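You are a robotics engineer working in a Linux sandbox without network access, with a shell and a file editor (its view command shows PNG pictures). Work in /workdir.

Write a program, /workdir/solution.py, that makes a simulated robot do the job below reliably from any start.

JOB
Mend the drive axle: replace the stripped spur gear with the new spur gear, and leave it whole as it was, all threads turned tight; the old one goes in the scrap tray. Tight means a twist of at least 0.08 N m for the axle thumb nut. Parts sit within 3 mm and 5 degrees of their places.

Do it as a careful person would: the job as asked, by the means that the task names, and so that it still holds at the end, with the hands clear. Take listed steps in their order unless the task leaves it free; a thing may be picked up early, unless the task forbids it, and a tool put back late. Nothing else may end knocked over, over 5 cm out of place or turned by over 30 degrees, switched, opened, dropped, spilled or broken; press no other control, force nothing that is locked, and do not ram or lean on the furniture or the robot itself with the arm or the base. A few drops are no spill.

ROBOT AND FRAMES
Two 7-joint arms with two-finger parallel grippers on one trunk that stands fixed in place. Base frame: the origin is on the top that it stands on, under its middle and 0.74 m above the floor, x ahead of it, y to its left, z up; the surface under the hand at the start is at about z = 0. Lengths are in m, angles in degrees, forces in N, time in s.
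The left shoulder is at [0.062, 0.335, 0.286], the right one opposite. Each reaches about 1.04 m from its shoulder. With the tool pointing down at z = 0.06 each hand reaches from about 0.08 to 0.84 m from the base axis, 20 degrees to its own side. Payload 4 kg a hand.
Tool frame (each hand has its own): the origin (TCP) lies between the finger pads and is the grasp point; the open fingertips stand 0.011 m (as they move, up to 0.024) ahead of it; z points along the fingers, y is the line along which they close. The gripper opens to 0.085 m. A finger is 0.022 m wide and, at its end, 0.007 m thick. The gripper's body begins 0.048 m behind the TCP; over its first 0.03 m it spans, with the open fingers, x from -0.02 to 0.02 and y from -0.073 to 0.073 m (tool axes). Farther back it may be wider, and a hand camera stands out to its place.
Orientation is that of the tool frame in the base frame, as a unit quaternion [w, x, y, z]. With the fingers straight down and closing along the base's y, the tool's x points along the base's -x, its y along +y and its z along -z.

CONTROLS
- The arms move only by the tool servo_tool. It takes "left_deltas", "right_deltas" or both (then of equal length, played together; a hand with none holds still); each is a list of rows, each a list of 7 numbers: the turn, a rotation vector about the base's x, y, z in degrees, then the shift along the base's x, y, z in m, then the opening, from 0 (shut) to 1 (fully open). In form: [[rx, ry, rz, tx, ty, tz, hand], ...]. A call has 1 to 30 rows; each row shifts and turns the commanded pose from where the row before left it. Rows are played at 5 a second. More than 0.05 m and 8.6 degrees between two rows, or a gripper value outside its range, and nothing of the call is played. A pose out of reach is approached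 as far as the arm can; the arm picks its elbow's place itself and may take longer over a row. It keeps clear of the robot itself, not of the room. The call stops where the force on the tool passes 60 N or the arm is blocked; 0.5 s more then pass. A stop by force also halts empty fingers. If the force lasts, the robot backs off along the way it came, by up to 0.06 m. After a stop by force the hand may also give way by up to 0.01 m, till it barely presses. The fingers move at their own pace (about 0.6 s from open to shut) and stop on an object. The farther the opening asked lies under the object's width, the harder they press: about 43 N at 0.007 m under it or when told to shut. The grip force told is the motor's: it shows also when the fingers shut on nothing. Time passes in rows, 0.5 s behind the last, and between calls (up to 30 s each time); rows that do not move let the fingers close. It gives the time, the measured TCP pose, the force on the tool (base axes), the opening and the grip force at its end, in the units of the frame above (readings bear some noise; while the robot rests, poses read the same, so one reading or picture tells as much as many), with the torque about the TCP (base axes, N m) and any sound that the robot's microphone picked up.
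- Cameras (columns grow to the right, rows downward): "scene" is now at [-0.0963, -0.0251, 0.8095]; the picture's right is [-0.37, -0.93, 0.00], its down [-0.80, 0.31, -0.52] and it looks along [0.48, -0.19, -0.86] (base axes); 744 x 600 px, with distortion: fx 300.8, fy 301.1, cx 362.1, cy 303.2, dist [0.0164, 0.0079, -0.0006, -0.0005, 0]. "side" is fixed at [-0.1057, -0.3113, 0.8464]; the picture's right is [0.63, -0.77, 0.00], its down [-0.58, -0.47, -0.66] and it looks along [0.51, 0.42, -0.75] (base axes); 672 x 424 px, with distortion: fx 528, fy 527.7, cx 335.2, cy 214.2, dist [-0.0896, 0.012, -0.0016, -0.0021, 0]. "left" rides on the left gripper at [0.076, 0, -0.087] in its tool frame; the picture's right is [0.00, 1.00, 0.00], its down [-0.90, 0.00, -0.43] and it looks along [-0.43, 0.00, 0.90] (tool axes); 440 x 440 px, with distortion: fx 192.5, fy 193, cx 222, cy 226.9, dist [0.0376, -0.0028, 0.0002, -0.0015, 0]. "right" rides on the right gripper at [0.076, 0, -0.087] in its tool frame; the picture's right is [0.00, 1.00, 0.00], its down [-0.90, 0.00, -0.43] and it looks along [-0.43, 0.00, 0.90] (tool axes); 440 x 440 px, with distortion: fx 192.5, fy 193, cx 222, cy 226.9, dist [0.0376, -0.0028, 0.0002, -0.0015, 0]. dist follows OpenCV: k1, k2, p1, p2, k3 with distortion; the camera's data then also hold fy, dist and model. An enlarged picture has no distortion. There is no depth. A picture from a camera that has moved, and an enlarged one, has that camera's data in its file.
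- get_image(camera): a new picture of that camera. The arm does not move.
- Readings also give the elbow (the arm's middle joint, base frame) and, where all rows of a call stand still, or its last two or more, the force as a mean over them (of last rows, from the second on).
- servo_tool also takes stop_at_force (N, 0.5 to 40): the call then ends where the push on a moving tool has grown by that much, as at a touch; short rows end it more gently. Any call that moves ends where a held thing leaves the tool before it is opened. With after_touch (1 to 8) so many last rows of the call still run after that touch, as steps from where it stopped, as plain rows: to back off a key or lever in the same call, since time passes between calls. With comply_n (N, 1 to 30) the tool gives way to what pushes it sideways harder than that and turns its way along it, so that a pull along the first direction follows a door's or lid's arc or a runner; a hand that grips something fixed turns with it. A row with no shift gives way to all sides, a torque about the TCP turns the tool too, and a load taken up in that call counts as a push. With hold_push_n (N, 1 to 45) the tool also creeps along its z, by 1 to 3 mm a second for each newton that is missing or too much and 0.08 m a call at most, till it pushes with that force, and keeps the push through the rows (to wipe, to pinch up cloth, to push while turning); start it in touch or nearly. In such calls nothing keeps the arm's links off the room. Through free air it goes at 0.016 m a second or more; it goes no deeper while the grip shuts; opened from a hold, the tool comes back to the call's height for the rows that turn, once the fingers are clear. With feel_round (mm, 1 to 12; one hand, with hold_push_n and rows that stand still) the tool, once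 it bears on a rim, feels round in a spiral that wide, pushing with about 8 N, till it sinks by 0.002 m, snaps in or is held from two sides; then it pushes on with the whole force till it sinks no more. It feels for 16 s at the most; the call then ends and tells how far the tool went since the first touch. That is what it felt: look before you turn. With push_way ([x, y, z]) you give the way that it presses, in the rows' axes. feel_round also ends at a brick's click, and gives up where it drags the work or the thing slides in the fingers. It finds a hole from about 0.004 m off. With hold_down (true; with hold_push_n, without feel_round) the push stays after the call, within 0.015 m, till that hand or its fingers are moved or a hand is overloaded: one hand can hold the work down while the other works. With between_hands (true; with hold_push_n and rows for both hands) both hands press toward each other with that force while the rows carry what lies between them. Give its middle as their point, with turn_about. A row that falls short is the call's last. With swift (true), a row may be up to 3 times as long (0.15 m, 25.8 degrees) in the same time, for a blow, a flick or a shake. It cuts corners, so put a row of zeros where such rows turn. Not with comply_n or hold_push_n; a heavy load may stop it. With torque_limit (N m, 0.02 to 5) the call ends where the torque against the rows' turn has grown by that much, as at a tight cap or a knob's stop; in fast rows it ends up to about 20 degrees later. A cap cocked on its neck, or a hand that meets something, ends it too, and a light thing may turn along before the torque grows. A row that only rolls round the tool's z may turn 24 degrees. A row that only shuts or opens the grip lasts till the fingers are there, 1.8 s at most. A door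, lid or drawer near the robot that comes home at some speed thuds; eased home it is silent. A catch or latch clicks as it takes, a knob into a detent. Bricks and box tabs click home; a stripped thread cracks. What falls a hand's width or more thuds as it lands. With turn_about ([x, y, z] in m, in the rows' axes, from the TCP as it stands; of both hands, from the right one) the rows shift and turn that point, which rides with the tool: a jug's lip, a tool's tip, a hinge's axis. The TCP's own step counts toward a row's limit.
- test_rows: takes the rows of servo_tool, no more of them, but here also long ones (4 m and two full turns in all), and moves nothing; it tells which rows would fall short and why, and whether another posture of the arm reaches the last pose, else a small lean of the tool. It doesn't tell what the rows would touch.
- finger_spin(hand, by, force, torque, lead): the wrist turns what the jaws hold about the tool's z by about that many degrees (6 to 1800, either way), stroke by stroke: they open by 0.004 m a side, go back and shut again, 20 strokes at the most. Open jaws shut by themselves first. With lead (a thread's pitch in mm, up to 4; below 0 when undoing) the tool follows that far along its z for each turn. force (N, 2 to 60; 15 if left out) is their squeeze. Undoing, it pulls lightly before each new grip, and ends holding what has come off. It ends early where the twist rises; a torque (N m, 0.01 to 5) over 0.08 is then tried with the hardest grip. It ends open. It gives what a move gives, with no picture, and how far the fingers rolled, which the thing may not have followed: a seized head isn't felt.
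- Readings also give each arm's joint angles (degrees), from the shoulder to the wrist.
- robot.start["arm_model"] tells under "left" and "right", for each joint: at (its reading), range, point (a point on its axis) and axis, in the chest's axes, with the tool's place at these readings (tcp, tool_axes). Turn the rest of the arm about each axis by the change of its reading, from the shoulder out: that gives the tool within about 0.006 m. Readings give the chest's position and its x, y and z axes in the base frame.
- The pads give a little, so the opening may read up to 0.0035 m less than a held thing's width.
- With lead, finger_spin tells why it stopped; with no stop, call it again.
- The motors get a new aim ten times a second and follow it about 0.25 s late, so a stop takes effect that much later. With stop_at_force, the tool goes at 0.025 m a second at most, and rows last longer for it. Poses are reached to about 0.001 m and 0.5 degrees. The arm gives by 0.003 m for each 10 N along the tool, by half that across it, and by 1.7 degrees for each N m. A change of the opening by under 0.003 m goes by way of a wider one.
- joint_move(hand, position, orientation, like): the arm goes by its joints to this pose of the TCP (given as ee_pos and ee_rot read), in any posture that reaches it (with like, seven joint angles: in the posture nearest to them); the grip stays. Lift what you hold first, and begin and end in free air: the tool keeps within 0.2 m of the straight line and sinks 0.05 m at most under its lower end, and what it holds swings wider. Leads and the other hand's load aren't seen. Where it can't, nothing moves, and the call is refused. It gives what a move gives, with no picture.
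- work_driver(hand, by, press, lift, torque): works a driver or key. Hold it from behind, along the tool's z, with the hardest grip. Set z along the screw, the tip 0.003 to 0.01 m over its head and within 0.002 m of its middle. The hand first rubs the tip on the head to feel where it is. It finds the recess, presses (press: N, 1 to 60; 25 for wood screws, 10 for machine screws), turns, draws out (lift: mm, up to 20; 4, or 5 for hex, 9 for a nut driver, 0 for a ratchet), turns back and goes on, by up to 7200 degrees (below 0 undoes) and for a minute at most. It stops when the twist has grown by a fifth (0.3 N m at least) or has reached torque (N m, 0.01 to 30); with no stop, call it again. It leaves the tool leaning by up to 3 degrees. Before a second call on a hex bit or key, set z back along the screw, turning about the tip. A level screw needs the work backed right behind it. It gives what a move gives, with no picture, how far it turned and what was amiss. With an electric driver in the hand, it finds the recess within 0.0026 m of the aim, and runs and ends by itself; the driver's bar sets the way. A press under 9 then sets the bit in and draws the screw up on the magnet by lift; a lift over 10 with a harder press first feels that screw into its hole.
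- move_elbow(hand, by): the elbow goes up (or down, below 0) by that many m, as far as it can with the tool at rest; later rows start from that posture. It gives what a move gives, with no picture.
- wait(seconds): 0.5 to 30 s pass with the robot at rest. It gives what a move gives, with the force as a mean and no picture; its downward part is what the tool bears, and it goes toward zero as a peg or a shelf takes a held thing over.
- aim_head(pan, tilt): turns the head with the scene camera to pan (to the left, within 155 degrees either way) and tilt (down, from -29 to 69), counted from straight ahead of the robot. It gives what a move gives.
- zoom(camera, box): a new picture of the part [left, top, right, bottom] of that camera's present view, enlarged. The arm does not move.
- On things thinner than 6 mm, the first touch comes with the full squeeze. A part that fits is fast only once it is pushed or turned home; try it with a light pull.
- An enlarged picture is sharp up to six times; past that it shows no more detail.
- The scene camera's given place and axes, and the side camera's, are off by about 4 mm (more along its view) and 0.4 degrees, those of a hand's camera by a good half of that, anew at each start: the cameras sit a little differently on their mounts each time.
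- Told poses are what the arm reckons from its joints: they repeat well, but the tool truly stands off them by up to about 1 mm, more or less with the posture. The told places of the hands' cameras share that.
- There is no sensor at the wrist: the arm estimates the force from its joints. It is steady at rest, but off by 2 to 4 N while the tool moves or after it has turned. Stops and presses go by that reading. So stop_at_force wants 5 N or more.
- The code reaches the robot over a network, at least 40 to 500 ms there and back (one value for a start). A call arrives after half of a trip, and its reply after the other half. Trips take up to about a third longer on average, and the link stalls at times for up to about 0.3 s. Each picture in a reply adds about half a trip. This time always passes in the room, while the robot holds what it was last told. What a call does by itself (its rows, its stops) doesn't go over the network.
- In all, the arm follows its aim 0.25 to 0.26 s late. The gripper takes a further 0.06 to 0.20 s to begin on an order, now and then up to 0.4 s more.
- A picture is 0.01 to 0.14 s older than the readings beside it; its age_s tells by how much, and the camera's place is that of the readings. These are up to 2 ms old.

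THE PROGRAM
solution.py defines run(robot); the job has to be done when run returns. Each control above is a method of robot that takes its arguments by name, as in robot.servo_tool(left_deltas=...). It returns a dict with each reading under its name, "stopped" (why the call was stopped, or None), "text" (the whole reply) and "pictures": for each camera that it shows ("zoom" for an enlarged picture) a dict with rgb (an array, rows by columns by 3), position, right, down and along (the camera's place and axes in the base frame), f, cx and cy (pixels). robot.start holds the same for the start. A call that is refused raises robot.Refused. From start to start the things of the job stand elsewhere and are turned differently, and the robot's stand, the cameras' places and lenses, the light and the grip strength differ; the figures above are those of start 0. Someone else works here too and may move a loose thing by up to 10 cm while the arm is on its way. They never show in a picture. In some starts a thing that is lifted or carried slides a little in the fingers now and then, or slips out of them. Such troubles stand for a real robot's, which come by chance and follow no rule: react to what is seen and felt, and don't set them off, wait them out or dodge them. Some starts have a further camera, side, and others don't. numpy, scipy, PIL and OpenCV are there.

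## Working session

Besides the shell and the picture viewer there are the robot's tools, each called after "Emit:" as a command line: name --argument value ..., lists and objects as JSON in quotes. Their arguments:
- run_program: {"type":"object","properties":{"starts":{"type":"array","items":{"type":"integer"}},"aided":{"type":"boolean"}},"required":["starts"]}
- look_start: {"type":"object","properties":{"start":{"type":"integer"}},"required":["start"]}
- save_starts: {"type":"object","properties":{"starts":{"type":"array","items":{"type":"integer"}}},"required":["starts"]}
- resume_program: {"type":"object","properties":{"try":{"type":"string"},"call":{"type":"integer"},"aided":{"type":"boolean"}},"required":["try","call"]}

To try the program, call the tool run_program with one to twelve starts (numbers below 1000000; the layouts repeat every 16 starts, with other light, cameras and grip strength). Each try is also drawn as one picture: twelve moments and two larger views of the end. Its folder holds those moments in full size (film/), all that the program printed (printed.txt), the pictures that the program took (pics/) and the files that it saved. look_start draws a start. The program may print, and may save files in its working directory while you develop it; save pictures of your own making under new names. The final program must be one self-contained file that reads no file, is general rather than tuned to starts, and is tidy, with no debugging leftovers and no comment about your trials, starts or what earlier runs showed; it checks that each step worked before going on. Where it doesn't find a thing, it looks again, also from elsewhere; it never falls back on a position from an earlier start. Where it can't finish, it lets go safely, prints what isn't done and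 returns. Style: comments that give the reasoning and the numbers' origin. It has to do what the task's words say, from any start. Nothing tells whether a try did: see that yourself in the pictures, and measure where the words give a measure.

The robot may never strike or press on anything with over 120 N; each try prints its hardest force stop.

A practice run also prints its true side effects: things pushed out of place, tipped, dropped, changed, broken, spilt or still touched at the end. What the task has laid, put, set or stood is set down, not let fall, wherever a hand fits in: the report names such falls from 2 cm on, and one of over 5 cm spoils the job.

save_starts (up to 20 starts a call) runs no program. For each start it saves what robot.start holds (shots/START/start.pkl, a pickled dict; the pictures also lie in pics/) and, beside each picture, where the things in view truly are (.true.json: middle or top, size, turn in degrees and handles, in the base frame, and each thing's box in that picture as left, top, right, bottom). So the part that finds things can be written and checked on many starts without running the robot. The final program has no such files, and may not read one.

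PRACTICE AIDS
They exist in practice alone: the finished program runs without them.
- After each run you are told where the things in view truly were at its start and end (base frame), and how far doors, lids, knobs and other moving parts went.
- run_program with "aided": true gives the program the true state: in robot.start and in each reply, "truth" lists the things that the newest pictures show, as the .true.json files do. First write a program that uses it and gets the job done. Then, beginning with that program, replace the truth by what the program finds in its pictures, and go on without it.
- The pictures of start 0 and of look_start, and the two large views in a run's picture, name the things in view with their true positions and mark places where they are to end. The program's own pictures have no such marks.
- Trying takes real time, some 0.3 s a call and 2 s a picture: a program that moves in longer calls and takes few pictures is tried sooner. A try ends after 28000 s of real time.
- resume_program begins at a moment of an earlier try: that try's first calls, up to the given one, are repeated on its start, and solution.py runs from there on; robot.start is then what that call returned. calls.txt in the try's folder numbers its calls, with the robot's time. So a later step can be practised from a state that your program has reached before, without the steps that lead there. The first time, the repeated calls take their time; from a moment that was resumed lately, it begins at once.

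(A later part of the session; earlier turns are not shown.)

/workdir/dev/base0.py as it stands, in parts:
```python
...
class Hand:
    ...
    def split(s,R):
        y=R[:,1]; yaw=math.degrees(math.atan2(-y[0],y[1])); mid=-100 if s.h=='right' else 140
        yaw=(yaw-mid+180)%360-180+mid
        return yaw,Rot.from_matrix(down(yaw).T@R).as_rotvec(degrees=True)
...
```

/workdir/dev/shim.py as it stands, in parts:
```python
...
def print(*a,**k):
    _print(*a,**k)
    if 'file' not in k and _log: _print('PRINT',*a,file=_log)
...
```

View /workdir/runs/043_start14/film.png

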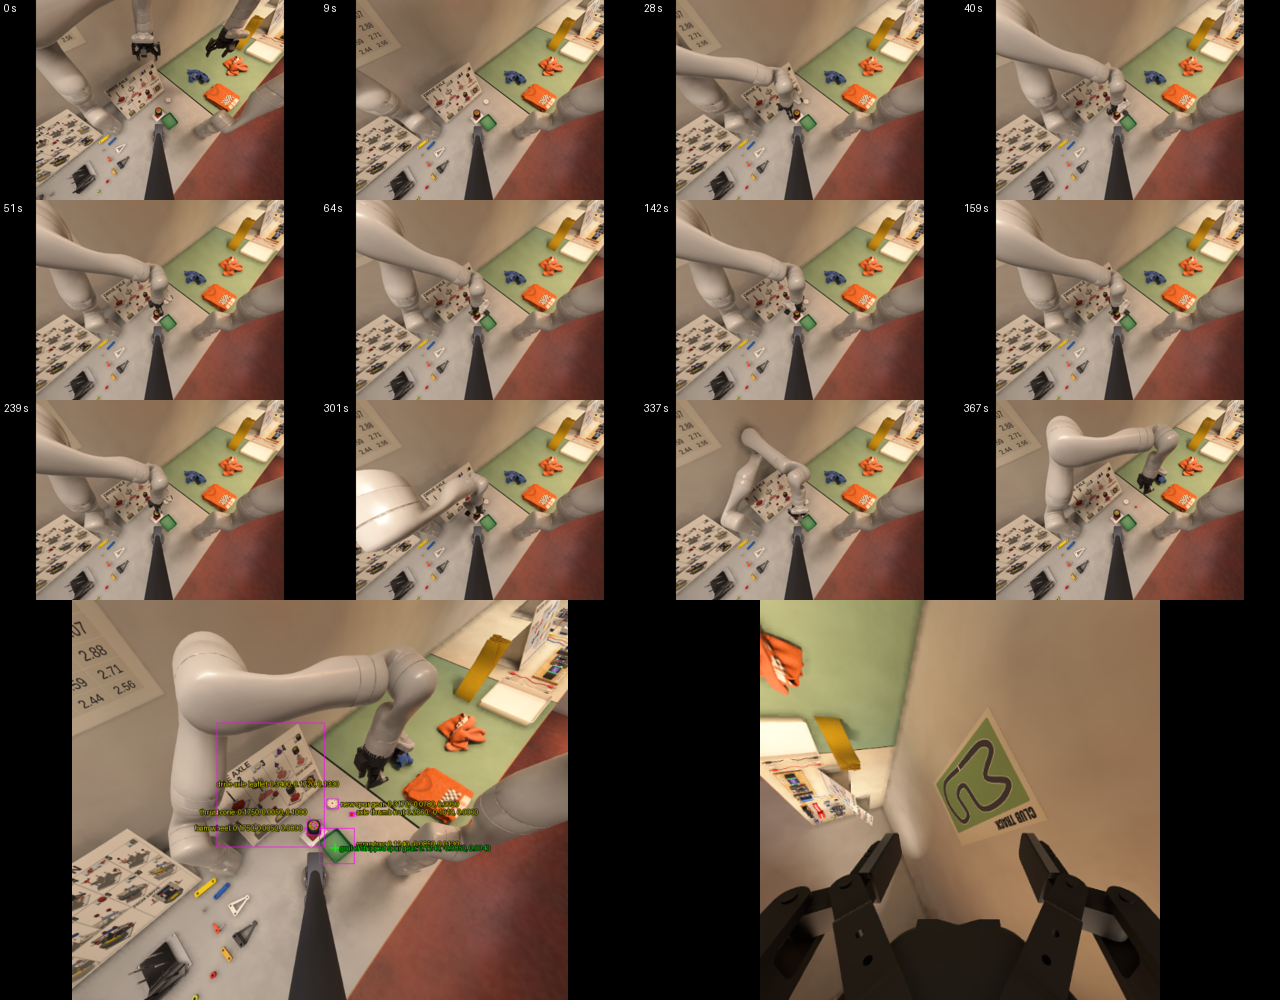

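```bash
cd /workdir && python - <<'E'
import glob,re
import numpy as np
R=[]
for f in sorted(glob.glob('runs/0[234]*/log.txt')):
    prev=None
    for l in open(f):
        m=re.search(r' j \[([^\]]*)\]',l)
        if not m: continue
        j=list(map(int,m.group(1).split()))
        if ' spin ' in l: R.append((f[5:-8],prev,j,l.split('|')[1][:400].strip()))
        prev=j
print(len(R))
for r in R:
    if abs(r[2][6])>125 or abs(r[2][2])>30: print(*r)
print(np.histogram([r[2][6] for r in R if 'come off' in r[3]],bins=range(-180,181,30)))
E
grep "#72 spin" runs/043_start14/log.txt
```

```text
419
020_start2 [54, 36, -17, 89, 12, 56, 50] [91, 40, 45, 91, -31, 62, -174] ['fingers rolled: -801.0', 'strokes: 6']
020_start2 [50, 37, -23, 89, 16, 57, 47] [92, 40, 48, 91, -32, 63, -172] it has come off its thread and is still held ['fingers rolled: -620.0', 'strokes: 4']
020_start2 [71, 35, 11, 90, -7, 56, -54] [40, 42, -42, 89, 32, 62, 94] ['fingers rolled: 900.0', 'strokes: 6']
020_start2 [65, 35, 2, 90, -1, 56, -58] [39, 43, -44, 89, 33, 62, 93] ['fingers rolled: 900.0', 'strokes: 6']
020_start2 [64, 35, 0, 90, 0, 55, -60] [45, 39, -32, 89, 23, 58, 46] the twist at the wrist rose to the torque asked for ['fingers rolled: 350.0', 'strokes: 4']
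020_start4 [41, 44, -26, 77, 20, 64, 46] [74, 43, 36, 79, -26, 66, -170] it has come off its thread and is still held ['fingers rolled: -430.0', 'strokes: 3']
020_start4 [62, 41, 12, 78, -9, 62, -53] [35, 46, -38, 78, 29, 65, 98] ['fingers rolled: 900.0', 'strokes: 6']
020_start4 [58, 40, 5, 79, -4, 61, -57] [34, 47, -39, 78, 31, 66, 98] ['fingers rolled: 900.0', 'strokes: 6']
026_start11211 [57, 42, -17, 79, 12, 61, 51] [86, 43, 37, 80, -27, 65, -169] ['fingers rolled: -791.0', 'strokes: 6']
026_start11211 [52, 43, -26, 79, 19, 63, 46] [87, 43, 38, 80, -27, 66, -168] it has come off its thread and is still held ['fingers rolled: -610.0', 'strokes: 4']
026_start11211 [66, 40, -1, 79, 1, 61, -61] [45, 47, -42, 78, 33, 67, 96] ['fingers rolled: 900.0', 'strokes: 6']
026_start11211 [67, 40, 1, 79, -1, 61, -58] [45, 48, -42, 78, 32, 67, 97] ['fingers rolled: 900.0', 'strokes: 6']
026_start1600 [36, 39, -26, 87, 18, 59, 46] [79, 42, 48, 88, -33, 65, -172] it has come off its thread and is still held ['fingers rolled: -440.0', 'strokes: 3']
026_start1600 [63, 36, 19, 87, -13, 59, -49] [30, 42, -38, 86, 28, 61, 98] ['fingers rolled: 900.0', 'strokes: 6']
026_start1600 [54, 36, 5, 88, -4, 57, -56] [27, 43, -42, 86, 30, 63, 97] ['fingers rolled: 900.0', 'strokes: 6']
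026_start261310 [58, 20, -15, 119, 7, 42, 53] [114, 26, 59, 121, -30, 49, -176] ['fingers rolled: -810.0', 'strokes: 5']
026_start261310 [67, 19, -3, 119, 1, 43, 59] [115, 26, 60, 121, -30, 49, -176] ['fingers rolled: -810.0', 'strokes: 5']
026_start261310 [67, 19, -4, 118, 2, 43, 59] [119, 29, 67, 120, -34, 53, -172] it has come off its thread and is still held ['fingers rolled: -630.0', 'strokes: 4']
026_start261310 [93, 19, 28, 120, -12, 44, -47] [26, 32, -63, 118, 38, 52, 80] ['fingers rolled: 900.0', 'strokes: 6']
026_start261310 [56, 20, -18, 119, 9, 43, -70] [28, 31, -60, 118, 36, 50, 82] ['fingers rolled: 900.0', 'strokes: 6']
026_start261310 [57, 20, -17, 119, 8, 43, -69] [36, 26, -47, 118, 27, 47, 38] the twist at the wrist rose to the torque asked for ['fingers rolled: 355.0', 'strokes: 4']
026_start268001 [49, 32, -18, 98, 12, 52, 49] [89, 34, 42, 100, -27, 56, -175] ['fingers rolled: -801.0', 'strokes: 6']
026_start268001 [44, 33, -26, 98, 17, 53, 44] [91, 35, 46, 100, -30, 58, -172] it has come off its thread and is still held ['fingers rolled: -620.0', 'strokes: 4']
026_start268001 [61, 30, 0, 99, 0, 52, -59] [32, 39, -47, 98, 33, 58, 91] ['fingers rolled: 900.0', 'strokes: 6']
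026_start268001 [60, 30, -2, 99, 2, 51, -62] [33, 39, -46, 98, 34, 58, 90] ['fingers rolled: 900.0', 'strokes: 6']
026_start268001 [60, 30, -2, 99, 2, 51, -61] [39, 35, -34, 98, 23, 55, 45] the twist at the wrist rose to the torque asked for ['fingers rolled: 360.0', 'strokes: 4']
026_start3202 [53, 37, -18, 89, 13, 57, 50] [90, 40, 43, 91, -29, 61, -175] ['fingers rolled: -801.0', 'strokes: 6']
026_start3202 [52, 37, -21, 89, 15, 57, 47] [90, 40, 43, 91, -29, 61, -175] ['fingers rolled: -800.0', 'strokes: 5']
026_start3202 [51, 37, -21, 88, 15, 58, 48] [93, 41, 50, 90, -34, 65, -171] it has come off its thread and is still held ['fingers rolled: -620.0', 'strokes: 4']
026_start3202 [66, 35, 2, 89, -2, 56, -58] [39, 42, -44, 88, 33, 62, 93] ['fingers rolled: 900.0', 'strokes: 6']
026_start3202 [64, 35, 0, 89, 0, 56, -60] [39, 43, -44, 89, 33, 62, 93] ['fingers rolled: 900.0', 'strokes: 6']
026_start3202 [64, 35, 0, 89, 0, 56, -60] [40, 42, -42, 88, 31, 62, 80] the twist at the wrist rose to the torque asked for ['fingers rolled: 402.0', 'strokes: 4']
026_start4803 [47, 34, -15, 93, 11, 54, 51] [90, 43, 57, 94, -39, 66, -176] ['fingers rolled: -810.0', 'strokes: 5']
026_start4803 [49, 34, -11, 93, 7, 55, 54] [92, 45, 63, 94, -42, 69, -173] it has come off its thread and is still held ['fingers rolled: -450.0', 'strokes: 3']
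026_start4803 [66, 33, 15, 93, -10, 55, -51] [32, 40, -41, 92, 30, 59, 95] ['fingers rolled: 900.0', 'strokes: 6']
026_start4803 [58, 33, 3, 93, -2, 54, -58] [30, 41, -44, 92, 31, 60, 94] ['fingers rolled: 900.0', 'strokes: 6']
026_start4803 [57, 33, 1, 94, 0, 53, -60] [37, 37, -31, 93, 22, 57, 46] the twist at the wrist rose to the torque asked for ['fingers rolled: 360.0', 'strokes: 4']
026_start488412 [53, 37, -18, 89, 13, 56, 50] [91, 40, 44, 91, -30, 61, -174] ['fingers rolled: -801.0', 'strokes: 6']
026_start488412 [49, 37, -24, 89, 17, 57, 46] [91, 40, 46, 90, -31, 63, -172] it has come off its thread and is still held ['fingers rolled: -620.0', 'strokes: 4']
026_start488412 [82, 36, 29, 90, -19, 59, -44] [41, 42, -40, 88, 30, 61, 96] ['fingers rolled: 900.0', 'strokes: 6']
026_start488412 [66, 35, 3, 90, -2, 56, -58] [40, 43, -43, 88, 33, 62, 93] ['fingers rolled: 900.0', 'strokes: 6']
026_start488412 [64, 35, 0, 90, 0, 55, -59] [45, 39, -32, 89, 23, 58, 46] the twist at the wrist rose to the torque asked for ['fingers rolled: 350.0', 'strokes: 4']
026_start6404 [41, 44, -26, 77, 20, 64, 46] [74, 43, 36, 78, -26, 66, -170] it has come off its thread and is still held ['fingers rolled: -430.0', 'strokes: 3']
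026_start6404 [56, 41, 2, 78, -2, 62, -58] [34, 47, -40, 77, 31, 67, 98] ['fingers rolled: 900.0', 'strokes: 6']
026_start6404 [57, 41, 4, 78, -3, 61, -58] [34, 47, -39, 77, 31, 66, 98] ['fingers rolled: 900.0', 'strokes: 6']
026_start680671 [50, 32, -18, 98, 12, 52, 49] [90, 35, 44, 100, -28, 56, -174] ['fingers rolled: -801.0', 'strokes: 6']
026_start680671 [43, 33, -27, 98, 18, 53, 44] [92, 35, 46, 100, -29, 58, -172] it has come off its thread and is still held ['fingers rolled: -620.0', 'strokes: 4']
026_start680671 [61, 30, 0, 98, 0, 52, -60] [33, 39, -46, 97, 33, 59, 91] ['fingers rolled: 900.0', 'strokes: 6']
026_start680671 [60, 30, -2, 99, 1, 51, -61] [32, 39, -47, 98, 34, 58, 90] ['fingers rolled: 900.0', 'strokes: 6']
026_start680671 [60, 30, -2, 99, 2, 51, -62] [39, 35, -34, 98, 24, 54, 44] the twist at the wrist rose to the torque asked for ['fingers rolled: 361.0', 'strokes: 4']
026_start8006 [56, 20, -18, 119, 9, 43, 51] [112, 26, 58, 120, -30, 50, -176] ['fingers rolled: -810.0', 'strokes: 5']
026_start8006 [66, 18, -5, 119, 2, 42, 58] [115, 26, 60, 121, -30, 49, -176] ['fingers rolled: -810.0', 'strokes: 5']
026_start8006 [68, 18, -4, 119, 2, 43, 58] [118, 28, 67, 120, -33, 53, -172] it has come off its thread and is still held ['fingers rolled: -630.0', 'strokes: 4']
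026_start8006 [73, 18, 3, 119, -1, 43, -58] [26, 33, -62, 118, 38, 52, 80] ['fingers rolled: 900.0', 'strokes: 6']
026_start8006 [55, 20, -19, 119, 9, 43, -69] [25, 33, -63, 119, 39, 51, 80] ['fingers rolled: 900.0', 'strokes: 6']
026_start8006 [56, 20, -19, 119, 10, 43, -70] [34, 28, -50, 118, 29, 48, 42] the twist at the wrist rose to the torque asked for ['fingers rolled: 364.0', 'strokes: 4']
026_start813821 [37, 38, -23, 86, 17, 59, 47] [80, 43, 51, 88, -36, 67, -171] it has come off its thread and is still held ['fingers rolled: -440.0', 'strokes: 3']
026_start813821 [52, 36, 2, 87, -1, 57, -59] [28, 44, -42, 86, 31, 63, 97] ['fingers rolled: 900.0', 'strokes: 6']
026_start813821 [53, 36, 3, 87, -2, 57, -58] [28, 43, -41, 86, 31, 63, 96] ['fingers rolled: 900.0', 'strokes: 6']
026_start9609 [49, 32, -18, 98, 11, 52, 50] [92, 36, 48, 101, -32, 57, -172] ['fingers rolled: -801.0', 'strokes: 6']
026_start9609 [46, 32, -22, 98, 15, 53, 47] [94, 36, 50, 100, -31, 59, -171] it has come off its thread and is still held ['fingers rolled: -620.0', 'strokes: 4']
026_start9609 [61, 30, -1, 99, 0, 52, -60] [32, 38, -47, 98, 33, 58, 90] ['fingers rolled: 900.0', 'strokes: 6']
026_start9609 [60, 30, -2, 98, 2, 52, -61] [32, 39, -47, 98, 33, 58, 91] ['fingers rolled: 900.0', 'strokes: 6']
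026_start9609 [60, 30, -3, 99, 2, 51, -62] [39, 35, -35, 98, 24, 54, 45] the twist at the wrist rose to the torque asked for ['fingers rolled: 361.0', 'strokes: 4']
028_start22739 [45, 34, -17, 93, 12, 54, 50] [90, 43, 57, 96, -39, 64, -175] ['fingers rolled: -810.0', 'strokes: 5']
028_start22739 [49, 33, -10, 93, 6, 54, 54] [91, 43, 59, 95, -40, 65, -175] ['fingers rolled: -810.0', 'strokes: 5']
028_start22739 [51, 33, -8, 93, 5, 54, 56] [94, 45, 64, 95, -43, 68, -173] it has come off its thread and is still held ['fingers rolled: -630.0', 'strokes: 4']
028_start22739 [63, 33, 10, 94, -7, 54, -54] [31, 40, -42, 92, 30, 60, 94] ['fingers rolled: 900.0', 'strokes: 6']
028_start22739 [58, 33, 2, 94, -2, 54, -59] [30, 40, -44, 93, 32, 59, 93] ['fingers rolled: 900.0', 'strokes: 6']
028_start22739 [56, 33, 0, 94, 0, 54, -60] [36, 37, -32, 93, 23, 56, 47] the twist at the wrist rose to the torque asked for ['fingers rolled: 361.0', 'strokes: 4']
028_start296108 [53, 36, -18, 90, 13, 56, 49] [91, 40, 44, 91, -31, 61, -175] ['fingers rolled: -801.0', 'strokes: 6']
028_start296108 [48, 38, -27, 88, 19, 59, 44] [92, 40, 48, 90, -32, 64, -172] it has come off its thread and is still held ['fingers rolled: -620.0', 'strokes: 4']
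028_start296108 [81, 36, 28, 91, -19, 58, -44] [41, 42, -41, 89, 30, 61, 96] ['fingers rolled: 900.0', 'strokes: 6']
028_start296108 [66, 35, 3, 90, -2, 56, -58] [39, 43, -44, 88, 32, 62, 94] ['fingers rolled: 900.0', 'strokes: 6']
028_start296108 [64, 35, 0, 90, 0, 55, -60] [45, 39, -32, 89, 23, 58, 46] the twist at the wrist rose to the torque asked for ['fingers rolled: 351.0', 'strokes: 4']
028_start924655 [49, 32, -18, 99, 12, 51, 49] [90, 35, 44, 101, -28, 56, -173] ['fingers rolled: -801.0', 'strokes: 6']
028_start924655 [48, 32, -20, 99, 14, 52, 48] [93, 35, 48, 100, -30, 58, -172] it has come off its thread and is still held ['fingers rolled: -620.0', 'strokes: 4']
028_start924655 [65, 30, 6, 99, -4, 52, -56] [33, 38, -45, 98, 32, 58, 92] ['fingers rolled: 900.0', 'strokes: 7']
028_start924655 [61, 30, -1, 99, 1, 52, -60] [32, 39, -47, 98, 34, 58, 91] ['fingers rolled: 900.0', 'strokes: 6']
028_start924655 [60, 30, -2, 99, 2, 51, -62] [38, 36, -36, 98, 25, 55, 50] the twist at the wrist rose to the torque asked for ['fingers rolled: 361.0', 'strokes: 4']
030_start22739 [65, 33, 13, 94, -9, 54, -52] [30, 40, -42, 93, 30, 58, 95] ['fingers rolled: 900.0', 'strokes: 6']
030_start22739 [58, 33, 3, 93, -2, 54, -59] [30, 40, -44, 93, 32, 59, 93] ['fingers rolled: 900.0', 'strokes: 6']
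030_start22739 [56, 33, 1, 93, 0, 54, -60] [37, 37, -31, 93, 22, 57, 47] the twist at the wrist rose to the torque asked for ['fingers rolled: 361.0', 'strokes: 4']
031_start0 [41, 38, -17, 86, 12, 58, 50] [78, 43, 47, 88, -34, 65, -171] ['fingers rolled: -801.0', 'strokes: 6']
031_start0 [39, 38, -20, 86, 14, 58, 49] [78, 42, 46, 88, -33, 64, -173] ['fingers rolled: -800.0', 'strokes: 5']
031_start0 [39, 38, -21, 87, 15, 58, 48] [80, 43, 51, 88, -36, 66, -170] it has come off its thread and is still held ['fingers rolled: -620.0', 'strokes: 4']
031_start0 [60, 36, 14, 87, -10, 58, -52] [29, 42, -39, 87, 29, 61, 97] ['fingers rolled: 900.0', 'strokes: 6']
031_start0 [54, 36, 5, 87, -3, 57, -57] [28, 43, -41, 87, 31, 62, 96] ['fingers rolled: 900.0', 'strokes: 6']
031_start0 [53, 36, 3, 87, -2, 57, -58] [33, 41, -32, 86, 24, 60, 60] the twist at the wrist rose to the torque asked for ['fingers rolled: 350.0', 'strokes: 4']
031_start1 [43, 33, -27, 98, 18, 53, 44] [92, 35, 48, 100, -30, 59, -172] it has come off its thread and is still held ['fingers rolled: -440.0', 'strokes: 3']
031_start1 [69, 30, 12, 99, -7, 52, -53] [34, 38, -44, 98, 31, 57, 92] ['fingers rolled: 900.0', 'strokes: 6']
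031_start1 [61, 30, 0, 99, 0, 51, -59] [32, 38, -47, 98, 33, 57, 90] ['fingers rolled: 900.0', 'strokes: 6']
031_start1 [60, 30, -2, 99, 2, 51, -62] [39, 35, -35, 98, 24, 54, 45] the twist at the wrist rose to the torque asked for ['fingers rolled: 360.0', 'strokes: 4']
031_start14 [57, 20, -16, 119, 8, 42, 52] [114, 26, 59, 121, -30, 49, -176] ['fingers rolled: -810.0', 'strokes: 5']
031_start14 [67, 19, -5, 119, 2, 43, 58] [115, 26, 60, 121, -31, 49, -176] ['fingers rolled: -810.0', 'strokes: 5']
031_start14 [67, 18, -4, 119, 2, 43, 58] [119, 29, 67, 120, -34, 53, -172] it has come off its thread and is still held ['fingers rolled: -630.0', 'strokes: 4']
031_start2 [49, 37, -25, 89, 18, 58, 45] [93, 41, 49, 90, -33, 64, -172] it has come off its thread and is still held ['fingers rolled: -440.0', 'strokes: 3']
031_start21 [41, 44, -26, 77, 20, 64, 45] [74, 43, 36, 79, -26, 66, -170] it has come off its thread and is still held ['fingers rolled: -430.0', 'strokes: 3']
031_start23 [43, 33, -27, 98, 18, 54, 44] [92, 35, 47, 99, -30, 59, -172] it has come off its thread and is still held ['fingers rolled: -440.0', 'strokes: 3']
031_start23 [68, 30, 10, 99, -7, 52, -54] [33, 38, -44, 98, 31, 57, 93] ['fingers rolled: 900.0', 'strokes: 6']
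031_start23 [61, 30, 0, 99, 0, 51, -60] [32, 40, -47, 98, 32, 58, 92] ['fingers rolled: 900.0', 'strokes: 6']
031_start23 [60, 30, -2, 99, 1, 51, -61] [39, 36, -34, 97, 24, 55, 46] the twist at the wrist rose to the torque asked for ['fingers rolled: 361.0', 'strokes: 4']
031_start24 [49, 32, -18, 98, 11, 52, 50] [90, 35, 44, 100, -28, 56, -173] ['fingers rolled: -800.0', 'strokes: 5']
031_start24 [44, 33, -26, 98, 17, 54, 45] [92, 35, 48, 100, -30, 59, -172] it has come off its thread and is still held ['fingers rolled: -620.0', 'strokes: 4']
031_start25 [43, 33, -28, 98, 19, 54, 43] [92, 36, 48, 99, -30, 59, -172] it has come off its thread and is still held ['fingers rolled: -440.0', 'strokes: 3']
031_start25 [68, 30, 10, 99, -6, 52, -54] [34, 38, -44, 98, 31, 58, 93] ['fingers rolled: 900.0', 'strokes: 6']
031_start25 [61, 30, 0, 99, 0, 51, -60] [32, 39, -47, 97, 32, 58, 92] ['fingers rolled: 900.0', 'strokes: 6']
031_start25 [60, 30, -2, 99, 1, 51, -61] [39, 35, -34, 98, 24, 55, 46] the twist at the wrist rose to the torque asked for ['fingers rolled: 360.0', 'strokes: 4']
031_start28 [53, 37, -18, 89, 13, 57, 49] [90, 40, 44, 91, -30, 62, -175] ['fingers rolled: -801.0', 'strokes: 6']
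031_start28 [47, 38, -28, 89, 20, 58, 44] [92, 40, 47, 90, -32, 64, -172] it has come off its thread and is still held ['fingers rolled: -620.0', 'strokes: 4']
031_start28 [66, 35, 3, 89, -2, 56, -58] [40, 42, -43, 88, 32, 62, 93] ['fingers rolled: 900.0', 'strokes: 6']
031_start28 [64, 35, 0, 90, 0, 56, -60] [39, 43, -44, 88, 33, 63, 94] ['fingers rolled: 900.0', 'strokes: 6']
031_start28 [64, 35, 0, 90, 0, 55, -60] [45, 39, -32, 89, 23, 58, 46] the twist at the wrist rose to the torque asked for ['fingers rolled: 351.0', 'strokes: 4']
< truncated lines 115-174 >
... 87, -1, 57, -59] [27, 43, -42, 87, 31, 62, 95] ['fingers rolled: 900.0', 'strokes: 6']
037_start0 [53, 36, 3, 87, -2, 57, -59] [28, 43, -42, 87, 31, 62, 96] ['fingers rolled: 900.0', 'strokes: 6']
037_start1 [49, 32, -18, 99, 12, 52, 50] [88, 34, 41, 100, -27, 56, -174] ['fingers rolled: -801.0', 'strokes: 6']
037_start1 [43, 33, -27, 98, 18, 54, 44] [92, 35, 48, 100, -30, 58, -172] it has come off its thread and is still held ['fingers rolled: -620.0', 'strokes: 4']
037_start1 [61, 30, 0, 99, 0, 51, -60] [33, 39, -46, 98, 33, 58, 91] ['fingers rolled: 900.0', 'strokes: 6']
037_start1 [60, 30, -2, 99, 1, 51, -61] [31, 39, -48, 98, 33, 58, 91] ['fingers rolled: 900.0', 'strokes: 6']
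037_start1 [59, 30, -3, 99, 2, 51, -61] [38, 35, -35, 98, 24, 54, 46] the twist at the wrist rose to the torque asked for ['fingers rolled: 360.0', 'strokes: 4']
037_start14 [58, 20, -16, 119, 8, 43, 52] [114, 26, 59, 121, -30, 49, -176] ['fingers rolled: -810.0', 'strokes: 5']
037_start14 [67, 19, -4, 119, 2, 42, 58] [115, 26, 60, 121, -30, 49, -176] ['fingers rolled: -810.0', 'strokes: 5']
037_start14 [67, 18, -4, 119, 2, 43, 58] [120, 29, 68, 120, -34, 54, -172] it has come off its thread and is still held ['fingers rolled: -630.0', 'strokes: 4']
037_start2 [53, 37, -18, 89, 13, 56, 49] [91, 40, 44, 92, -31, 61, -174] ['fingers rolled: -801.0', 'strokes: 6']
037_start2 [48, 38, -26, 88, 18, 58, 45] [93, 40, 48, 91, -33, 64, -172] it has come off its thread and is still held ['fingers rolled: -620.0', 'strokes: 4']
037_start21 [41, 44, -26, 77, 20, 64, 46] [74, 43, 36, 79, -26, 66, -170] it has come off its thread and is still held ['fingers rolled: -430.0', 'strokes: 3']
037_start21 [60, 41, 9, 78, -7, 62, -55] [35, 46, -38, 77, 30, 66, 98] ['fingers rolled: 900.0', 'strokes: 6']
037_start21 [57, 41, 5, 77, -4, 62, -57] [35, 48, -39, 76, 30, 67, 99] ['fingers rolled: 900.0', 'strokes: 6']
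037_start23 [48, 32, -19, 99, 12, 52, 49] [90, 35, 45, 100, -30, 57, -173] ['fingers rolled: -801.0', 'strokes: 6']
037_start23 [44, 33, -27, 98, 18, 53, 44] [92, 35, 47, 100, -30, 58, -172] it has come off its thread and is still held ['fingers rolled: -620.0', 'strokes: 4']
037_start23 [92, 36, 49, 100, -31, 58, -31] [33, 38, -44, 98, 30, 57, 94] ['fingers rolled: 900.0', 'strokes: 6']
037_start23 [61, 30, 0, 99, 0, 52, -59] [31, 39, -47, 98, 33, 58, 92] ['fingers rolled: 900.0', 'strokes: 6']
037_start23 [59, 30, -2, 99, 1, 51, -61] [38, 35, -35, 98, 24, 54, 46] the twist at the wrist rose to the torque asked for ['fingers rolled: 361.0', 'strokes: 4']
037_start24 [50, 32, -18, 98, 12, 52, 50] [89, 35, 43, 100, -28, 56, -173] ['fingers rolled: -801.0', 'strokes: 6']
037_start24 [43, 33, -27, 98, 18, 53, 44] [93, 36, 50, 100, -32, 59, -170] it has come off its thread and is still held ['fingers rolled: -620.0', 'strokes: 4']
037_start25 [49, 32, -18, 98, 12, 52, 49] [89, 35, 42, 100, -27, 57, -175] ['fingers rolled: -801.0', 'strokes: 6']
037_start25 [45, 33, -25, 98, 16, 53, 45] [92, 35, 47, 100, -30, 58, -172] it has come off its thread and is still held ['fingers rolled: -620.0', 'strokes: 4']
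037_start28 [54, 36, -17, 90, 12, 56, 50] [89, 40, 42, 91, -29, 61, -176] ['fingers rolled: -801.0', 'strokes: 6']
037_start28 [48, 38, -26, 88, 19, 58, 44] [92, 40, 47, 91, -32, 63, -173] it has come off its thread and is still held ['fingers rolled: -620.0', 'strokes: 4']
037_start28 [72, 35, 13, 90, -9, 56, -52] [39, 41, -42, 89, 31, 60, 95] ['fingers rolled: 900.0', 'strokes: 6']
037_start28 [65, 35, 2, 89, -2, 56, -58] [38, 43, -44, 88, 32, 63, 94] ['fingers rolled: 900.0', 'strokes: 6']
037_start28 [64, 35, 0, 90, 0, 56, -60] [45, 39, -32, 89, 23, 58, 47] the twist at the wrist rose to the torque asked for ['fingers rolled: 351.0', 'strokes: 4']
037_start3 [44, 35, -18, 93, 12, 54, 50] [91, 43, 58, 96, -40, 64, -175] ['fingers rolled: -810.0', 'strokes: 5']
037_start3 [50, 34, -10, 93, 7, 54, 54] [77, 35, 32, 95, -22, 56, -101] ['fingers rolled: -900.0', 'strokes: 6']
037_start3 [48, 34, -13, 93, 9, 54, 52] [93, 45, 64, 95, -43, 68, -172] it has come off its thread and is still held ['fingers rolled: -450.0', 'strokes: 3']
037_start3 [57, 32, 1, 94, 0, 54, -59] [30, 41, -44, 93, 32, 60, 93] ['fingers rolled: 900.0', 'strokes: 6']
037_start3 [56, 33, 0, 94, 0, 54, -60] [30, 41, -44, 92, 32, 60, 92] ['fingers rolled: 900.0', 'strokes: 6']
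037_start3 [56, 33, 0, 94, 0, 53, -60] [36, 38, -33, 93, 24, 57, 52] the twist at the wrist rose to the torque asked for ['fingers rolled: 361.0', 'strokes: 4']
037_start4 [41, 44, -26, 77, 20, 64, 46] [74, 43, 36, 78, -26, 66, -170] it has come off its thread and is still held ['fingers rolled: -430.0', 'strokes: 3']
037_start4 [62, 41, 14, 78, -10, 62, -52] [36, 47, -37, 77, 29, 67, 99] ['fingers rolled: 900.0', 'strokes: 6']
037_start4 [58, 41, 6, 78, -4, 61, -57] [35, 46, -39, 78, 31, 65, 97] ['fingers rolled: 900.0', 'strokes: 6']
037_start6 [56, 20, -19, 119, 9, 42, 50] [114, 26, 60, 121, -31, 49, -175] ['fingers rolled: -811.0', 'strokes: 6']
037_start6 [66, 18, -5, 119, 2, 42, 58] [116, 27, 62, 121, -31, 50, -175] ['fingers rolled: -810.0', 'strokes: 5']
037_start6 [68, 18, -3, 119, 1, 42, 60] [119, 28, 67, 120, -33, 53, -172] it has come off its thread and is still held ['fingers rolled: -630.0', 'strokes: 4']
037_start6 [73, 18, 4, 119, -2, 44, -58] [31, 29, -55, 117, 32, 50, 87] ['fingers rolled: 900.0', 'strokes: 6']
037_start6 [60, 19, -14, 119, 7, 43, -67] [26, 32, -62, 119, 38, 51, 80] ['fingers rolled: 900.0', 'strokes: 6']
037_start6 [56, 20, -18, 119, 9, 43, -70] [35, 26, -48, 118, 27, 47, 37] the twist at the wrist rose to the torque asked for ['fingers rolled: 339.0', 'strokes: 4']
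038_start24 [68, 30, 9, 99, -6, 52, -54] [34, 38, -44, 98, 32, 58, 92] ['fingers rolled: 900.0', 'strokes: 6']
038_start24 [61, 30, 0, 99, 0, 51, -60] [33, 38, -46, 98, 33, 58, 90] ['fingers rolled: 900.0', 'strokes: 6']
038_start24 [60, 30, -2, 99, 1, 51, -61] [38, 36, -36, 98, 25, 55, 51] the twist at the wrist rose to the torque asked for ['fingers rolled: 361.0', 'strokes: 4']
040_start11 [57, 42, -16, 79, 12, 61, 51] [87, 43, 37, 81, -27, 64, -170] ['fingers rolled: -791.0', 'strokes: 6']
040_start11 [51, 43, -28, 79, 21, 63, 44] [87, 43, 38, 80, -28, 67, -169] it has come off its thread and is still held ['fingers rolled: -610.0', 'strokes: 4']
040_start11 [73, 40, 12, 80, -9, 61, -53] [46, 46, -39, 79, 31, 66, 98] ['fingers rolled: 900.0', 'strokes: 6']
040_start11 [68, 40, 3, 79, -2, 61, -58] [46, 47, -41, 78, 32, 67, 97] ['fingers rolled: 900.0', 'strokes: 6']
040_start14 [58, 20, -16, 119, 8, 42, 52] [114, 26, 59, 121, -30, 49, -176] ['fingers rolled: -810.0', 'strokes: 5']
040_start14 [66, 18, -5, 119, 2, 42, 58] [116, 27, 62, 121, -31, 49, -176] ['fingers rolled: -810.0', 'strokes: 5']
040_start14 [68, 18, -2, 119, 1, 42, 59] [118, 28, 66, 120, -34, 52, -172] it has come off its thread and is still held ['fingers rolled: -630.0', 'strokes: 4']
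040_start14 [74, 18, 4, 119, -2, 44, -57] [30, 30, -55, 117, 32, 50, 88] ['fingers rolled: 900.0', 'strokes: 6']
040_start14 [60, 19, -14, 119, 6, 43, -66] [26, 33, -63, 118, 37, 52, 81] ['fingers rolled: 900.0', 'strokes: 6']
040_start14 [56, 20, -18, 119, 9, 43, -70] [35, 27, -48, 118, 27, 47, 38] the twist at the wrist rose to the torque asked for ['fingers rolled: 355.0', 'strokes: 4']
040_start16 [42, 38, -16, 87, 12, 57, 50] [79, 42, 47, 88, -33, 64, -173] ['fingers rolled: -801.0', 'strokes: 6']
040_start16 [38, 38, -23, 86, 16, 59, 47] [80, 42, 49, 88, -34, 66, -172] it has come off its thread and is still held ['fingers rolled: -620.0', 'strokes: 4']
040_start16 [58, 36, 11, 88, -8, 57, -54] [29, 42, -40, 87, 30, 61, 96] ['fingers rolled: 900.0', 'strokes: 6']
040_start16 [54, 36, 4, 87, -3, 57, -57] [28, 44, -41, 86, 30, 63, 96] ['fingers rolled: 900.0', 'strokes: 6']
040_start17 [46, 32, -23, 98, 15, 53, 47] [93, 36, 49, 100, -31, 59, -171] it has come off its thread and is still held ['fingers rolled: -440.0', 'strokes: 3']
040_start2 [53, 36, -17, 90, 12, 56, 50] [91, 40, 43, 91, -29, 61, -176] ['fingers rolled: -801.0', 'strokes: 6']
040_start2 [48, 38, -26, 89, 19, 58, 45] [93, 40, 48, 91, -33, 63, -172] it has come off its thread and is still held ['fingers rolled: -620.0', 'strokes: 4']
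040_start2 [74, 35, 17, 90, -12, 57, -50] [39, 42, -43, 89, 31, 61, 95] ['fingers rolled: 900.0', 'strokes: 6']
040_start2 [65, 35, 2, 90, -1, 56, -59] [38, 42, -45, 90, 33, 60, 93] ['fingers rolled: 900.0', 'strokes: 6']
040_start2 [64, 35, 0, 89, 0, 56, -60] [45, 39, -32, 89, 23, 59, 46] the twist at the wrist rose to the torque asked for ['fingers rolled: 350.0', 'strokes: 4']
040_start26 [38, 38, -22, 86, 15, 58, 48] [81, 43, 52, 88, -36, 67, -170] it has come off its thread and is still held ['fingers rolled: -440.0', 'strokes: 3']
040_start27 [57, 42, -16, 79, 12, 62, 51] [87, 43, 37, 81, -27, 65, -170] ['fingers rolled: -791.0', 'strokes: 6']
040_start27 [53, 43, -26, 78, 19, 63, 46] [86, 42, 36, 80, -26, 65, -170] it has come off its thread and is still held ['fingers rolled: -610.0', 'strokes: 4']
040_start27 [72, 40, 11, 79, -9, 62, -53] [45, 46, -40, 78, 30, 66, 98] ['fingers rolled: 900.0', 'strokes: 6']
040_start27 [68, 40, 3, 80, -2, 60, -58] [45, 47, -42, 78, 32, 67, 97] ['fingers rolled: 900.0', 'strokes: 6']
040_start29 [37, 38, -25, 87, 18, 58, 46] [79, 42, 47, 88, -33, 65, -173] it has come off its thread and is still held ['fingers rolled: -440.0', 'strokes: 3']
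040_start29 [61, 36, 16, 87, -11, 58, -51] [30, 42, -38, 86, 29, 62, 96] ['fingers rolled: 900.0', 'strokes: 6']
040_start29 [54, 36, 5, 87, -4, 57, -57] [28, 43, -41, 86, 30, 62, 96] ['fingers rolled: 900.0', 'strokes: 6']
040_start3 [44, 35, -18, 93, 13, 54, 49] [90, 42, 57, 96, -39, 64, -175] ['fingers rolled: -810.0', 'strokes: 5']
040_start3 [49, 34, -11, 93, 7, 54, 54] [76, 35, 31, 94, -20, 58, -101] ['fingers rolled: -900.0', 'strokes: 6']
040_start3 [47, 34, -14, 93, 10, 54, 52] [93, 45, 64, 95, -43, 68, -173] it has come off its thread and is still held ['fingers rolled: -450.0', 'strokes: 3']
040_start3 [63, 33, 10, 93, -6, 55, -54] [31, 40, -42, 92, 31, 60, 94] ['fingers rolled: 900.0', 'strokes: 6']
040_start3 [58, 33, 2, 94, -1, 54, -59] [29, 40, -44, 94, 32, 58, 93] ['fingers rolled: 900.0', 'strokes: 6']
040_start3 [56, 33, 0, 94, 0, 53, -60] [35, 38, -34, 93, 24, 57, 54] the twist at the wrist rose to the torque asked for ['fingers rolled: 361.0', 'strokes: 4']
040_start30 [55, 20, -19, 119, 9, 42, 51] [115, 27, 60, 121, -31, 49, -175] ['fingers rolled: -810.0', 'strokes: 5']
040_start30 [67, 18, -4, 119, 2, 42, 59] [115, 27, 61, 120, -30, 50, -176] ['fingers rolled: -810.0', 'strokes: 5']
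040_start30 [68, 18, -3, 119, 1, 43, 59] [119, 29, 68, 120, -34, 53, -172] it has come off its thread and is still held ['fingers rolled: -630.0', 'strokes: 4']
040_start30 [75, 18, 7, 119, -3, 43, -56] [26, 32, -64, 118, 38, 52, 80] ['fingers rolled: 900.0', 'strokes: 6']
040_start30 [55, 20, -19, 119, 10, 43, -70] [26, 32, -62, 119, 39, 51, 79] ['fingers rolled: 900.0', 'strokes: 6']
040_start30 [56, 20, -18, 119, 9, 42, -69] [34, 28, -50, 118, 28, 48, 42] the twist at the wrist rose to the torque asked for ['fingers rolled: 339.0', 'strokes: 4']
040_start31 [49, 32, -19, 98, 12, 52, 50] [88, 34, 42, 100, -27, 56, -175] ['fingers rolled: -801.0', 'strokes: 6']
040_start31 [44, 33, -27, 98, 17, 54, 45] [91, 35, 46, 99, -29, 59, -172] it has come off its thread and is still held ['fingers rolled: -620.0', 'strokes: 4']
040_start31 [60, 30, -2, 98, 1, 52, -61] [33, 39, -47, 97, 33, 59, 91] ['fingers rolled: 900.0', 'strokes: 6']
040_start31 [60, 30, -2, 99, 1, 51, -61] [32, 39, -47, 98, 33, 58, 91] ['fingers rolled: 900.0', 'strokes: 6']
040_start31 [60, 30, -2, 99, 2, 51, -61] [37, 36, -38, 98, 26, 55, 55] the twist at the wrist rose to the torque asked for ['fingers rolled: 361.0', 'strokes: 4']
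040_start6 [55, 20, -19, 119, 10, 43, 50] [114, 26, 58, 121, -30, 49, -176] ['fingers rolled: -810.0', 'strokes: 5']
040_start6 [66, 19, -6, 119, 3, 42, 58] [114, 26, 59, 121, -30, 49, -176] ['fingers rolled: -810.0', 'strokes: 5']
040_start6 [66, 18, -5, 119, 2, 42, 59] [120, 29, 68, 121, -34, 53, -172] it has come off its thread and is still held ['fingers rolled: -630.0', 'strokes: 4']
040_start6 [58, 19, -16, 119, 8, 43, -68] [26, 33, -63, 118, 38, 52, 80] ['fingers rolled: 900.0', 'strokes: 6']
040_start6 [55, 20, -19, 119, 9, 43, -69] [28, 32, -60, 118, 36, 51, 83] ['fingers rolled: 900.0', 'strokes: 6']
040_start6 [57, 20, -16, 119, 8, 42, -69] [35, 26, -48, 119, 28, 46, 38] the twist at the wrist rose to the torque asked for ['fingers rolled: 339.0', 'strokes: 4']
041_start26 [59, 36, 13, 87, -8, 58, -53] [29, 42, -39, 86, 29, 62, 97] ['fingers rolled: 900.0', 'strokes: 6']
041_start26 [54, 36, 5, 88, -3, 56, -57] [28, 43, -41, 87, 31, 62, 95] ['fingers rolled: 900.0', 'strokes: 6']
043_start14 [58, 20, -16, 119, 8, 42, 52] [114, 26, 59, 121, -31, 48, -176] ['fingers rolled: -810.0', 'strokes: 5']
043_start14 [66, 19, -5, 119, 2, 42, 58] [114, 26, 59, 121, -30, 49, -176] ['fingers rolled: -810.0', 'strokes: 5']
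043_start14 [66, 18, -4, 119, 2, 43, 59] [119, 28, 67, 120, -33, 53, -172] it has come off its thread and is still held ['fingers rolled: -630.0', 'strokes: 4']
043_start2 [54, 36, -17, 89, 12, 56, 50] [90, 40, 44, 92, -30, 60, -175] ['fingers rolled: -801.0', 'strokes: 6']
043_start2 [48, 38, -27, 89, 19, 58, 44] [93, 41, 48, 91, -33, 64, -172] it has come off its thread and is still held ['fingers rolled: -620.0', 'strokes: 4']
043_start2 [65, 35, 2, 89, -1, 56, -59] [38, 43, -44, 89, 33, 61, 93] ['fingers rolled: 900.0', 'strokes: 6']
043_start2 [64, 35, 0, 89, 0, 56, -60] [39, 43, -44, 89, 33, 62, 92] ['fingers rolled: 900.0', 'strokes: 6']
043_start2 [64, 35, 0, 90, 0, 56, -60] [45, 39, -32, 89, 24, 59, 48] the twist at the wrist rose to the torque asked for ['fingers rolled: 350.0', 'strokes: 4']
043_start21 [41, 44, -25, 77, 19, 64, 47] [74, 44, 37, 78, -27, 67, -170] it has come off its thread and is still held ['fingers rolled: -430.0', 'strokes: 3']
043_start26 [38, 38, -22, 87, 16, 58, 47] [81, 43, 52, 88, -36, 66, -170] it has come off its thread and is still held ['fingers rolled: -440.0', 'strokes: 3']
043_start26 [40, 38, -19, 86, 14, 58, -71] [27, 44, -44, 87, 34, 63, 93] ['fingers rolled: 900.0', 'strokes: 6']
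043_start26 [52, 36, 0, 87, 0, 56, -60] [27, 43, -42, 87, 32, 62, 95] ['fingers rolled: 900.0', 'strokes: 6']
(array([77,  0,  0,  0,  0,  0,  0,  0,  0,  0,  0,  0]), array([-180, -150, -120,  -90,  -60,  -30,    0,   30,   60,   90,  120,
        150,  180]))
  #72 spin t 301.3 [174.3   4.5 151.6] F [-0.3, 0.3, 0.6] o 0.0171 g 47.3 j [ 119   28   67  120  -33   53 -172] | it has come off its thread and is still held ['fingers rolled: -630.0', 'strokes: 4']
```

```bash
cd /workdir && awk '/DROPPED/{f=1} f' runs/043_start21/log.txt | grep -v " rest \|test\|^tray" | grep -n "TRUE\|sighted\|PRINT\|choose\|behind\|shelf\|stopped\|^pick" | cut -c1-190 | head -70
```

```text
5:      TRUE axle thumb nut [-1.114, 1.09, -0.731] -57.0 90
8:shelf thumb nut 0.1216 0.49 (array([ 6.82, -8.95, 15.64]), 19)
10:shelf thumb nut 0.1059 0.37 (array([  2.06, -14.54,  13.84]), 78)
21:  #101 zoom left behind_axle
22:behind thumb nut 0.58 [ 405.59 -162.27    6.57]
24:choose left [ 407. -164.   29.] 0 [(-2, -12, 8.2)] 1
28:pick thumb nut [(0.33, 90, -149), (0.23, 90, 29), (0.25, 90, -163), (0.31, 90, -179), (0.28, 0, -65), (0.26, 180, 124)]
29:pick odd 0.44 33
41:PRINT Trying again: the thumb nut is not to be found within reach.
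46:shelf thumb nut 0.1216 0.49 (array([ 5.84, -7.38, 15.15]), 33)
48:shelf thumb nut 0.1059 0.4 (array([  2.09, -14.24,  13.69]), 78)
57:  #151 zoom left behind_axle
58:behind thumb nut 0.48 [ 407.75 -113.49   24.11]
69:PRINT Trying again: the thumb nut is not to be found within reach.
74:shelf thumb nut 0.1216 0.47 (array([ 2.32, -3.73,  5.52]), 38)
76:shelf thumb nut 0.1059 0.37 (array([  3.44, -15.42,  17.89]), 78)
85:  #192 zoom left behind_axle
86:behind thumb nut 0.56 [ 408.13 -113.96   26.24]
88:choose left [ 418. -112.   29.] 0 [(62, -12, 32.4)] 1
92:pick thumb nut [(0.6, 90, -75), (0.36, 90, 93), (0.58, 90, -89), (0.44, 90, 107), (0.25, 0, 110), (0.25, 180, -108)]
93:pick odd 0.53 54
95:pick thumb nut [(0.58, 90, -76), (0.48, 90, 117), (0.26, 90, -65), (0.38, 90, 104), (0.22, 0, -8), (0.24, 180, 147)]
96:pick odd 0.46 100
97:choose left [ 404. -128.   29.] 0 [(35, -12, 42.7)] 1
100:  #208 move t 457.2 [ 406.6 -129.4  126.6] F [0.5, 0.2, 0.6] o 0.0312 g 0.6 j [ 52  52   5  59 -10  79 -28] | stopped in row 14 (left hand): the force on the tool changed by as much as w
101:PRINT Trying again: something is in the hand's way.
104:      TRUE thrust cone [0.377, -0.12, 0.109] -88.0 0
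105:choose left [ 404. -129.   29.] 0 [(35, -12, 41.9)] 1
109:pick thumb nut [(0.59, 90, 86), (0.5, 90, -94), (0.4, 90, -109), (0.42, 90, 72), (0.19, 0, -149), (0.2, 180, 72)]
110:pick odd 0.52 123
112:pick thumb nut [(0.5, 90, -93), (0.58, 90, 86), (0.42, 90, 90), (0.47, 90, -108), (0.22, 0, 111), (0.18, 180, -72)]
113:pick odd 0.54 57
114:choose left [ 398. -148.   29.] 0 [(1, -12, 35.9)] 1
117:  #227 move t 487.5 [ 398.5 -151.5   58.8] F [1.6, -1.2, 0.5] o 0.0315 g 0.0 j [54 61 -2 54  1 78 -1] | stopped in row 26 (left hand): the force on the tool changed by as much as was ask
118:PRINT Trying again: something is in the hand's way.
124:      TRUE drive hub [0.377, -0.12, 0.07] -89.0 0
125:      TRUE foam wheel [0.365, -0.116, 0.129] -101.0 54
126:      TRUE thrust cone [-0.152, -0.907, -0.733] 111.0 0
129:choose right [ 398. -148.   29.] 0 [(-82, -12, 35.6)] 1
133:      TRUE foam wheel [0.369, -0.114, 0.129] -119.0 45
134:pick thumb nut [(0.49, 90, -150), (0.48, 90, 30), (0.24, 90, 127), (0.26, 90, -68), (0.31, 0, -10), (0.23, 180, 180)]
135:pick odd 0.54 61
137:pick thumb nut [(0.48, 90, -150), (0.26, 90, 29), (0.47, 90, -155), (0.29, 90, 35), (0.26, 180, 163), (0.24, 0, -92)]
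138:pick odd 0.28 81
144:      TRUE foam wheel [0.366, -0.118, 0.129] -89.0 49
149:  #259 zoom left behind_axle
150:behind thumb nut 0.5 [ 406.01 -113.82   12.78]
152:choose left [ 416. -112.   29.] 0 [(64, -12, 33.9)] 1
156:pick thumb nut [(0.47, 90, -75), (0.33, 90, 95), (0.4, 90, 108), (0.55, 90, -89), (0.23, 0, 109), (0.25, 180, -113)]
157:pick odd 0.63 55
159:pick thumb nut [(0.58, 90, -88), (0.36, 90, -89), (0.39, 90, 91), (0.5, 90, 93), (0.23, 0, -50), (0.22, 180, 26)]
160:pick odd 0.64 55
161:choose left [402. -93.  29.] 0 [(100, -12, 34.0)] 1
164:  #275 move t 576.1 [402.1 -94.2  65.9] F [1.4, 0.8, -0.7] o 0.0315 g 0.1 j [ 52  46  15  87 -30  51 -71] | stopped in row 26 (left hand): the force on the tool changed by as much as was
165:PRINT Trying again: something is in the hand's way.
168:      TRUE foam wheel [0.367, -0.118, 0.129] -88.0 45
169:choose left [402. -92.  29.] 0 [(100, -12, 33.7)] 1
173:pick thumb nut [(0.46, 90, 147), (0.42, 90, -32), (0.2, 90, 139), (0.28, 90, 163), (0.21, 0, -112), (0.2, 180, 148)]
174:pick odd 0.32 60
180:      TRUE foam wheel [0.368, -0.118, 0.129] -90.0 46
185:  #299 zoom left behind_axle
186:behind thumb nut 0.47 [ 405.85 -114.65   10.9 ]
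197:PRINT Trying again: the thumb nut is not to be found within reach.
204:choose right [402. -92.  29.] 0 [(14, -12, 33.7)] 1
208:pick thumb nut [(0.21, 90, -40), (0.22, 90, 137), (0.47, 90, 145), (0.44, 90, -35), (0.2, 0, -20), (0.17, 180, 106)]
209:pick odd 0.41 117
219:  #348 zoom left behind_axle
220:behind thumb nut 0.46 [ 407.56 -113.69   21.73]
231:PRINT Trying again: the thumb nut is not to be found within reach.
238:choose right [402. -92.  29.] 0 [(14, -12, 33.7)] 1
```

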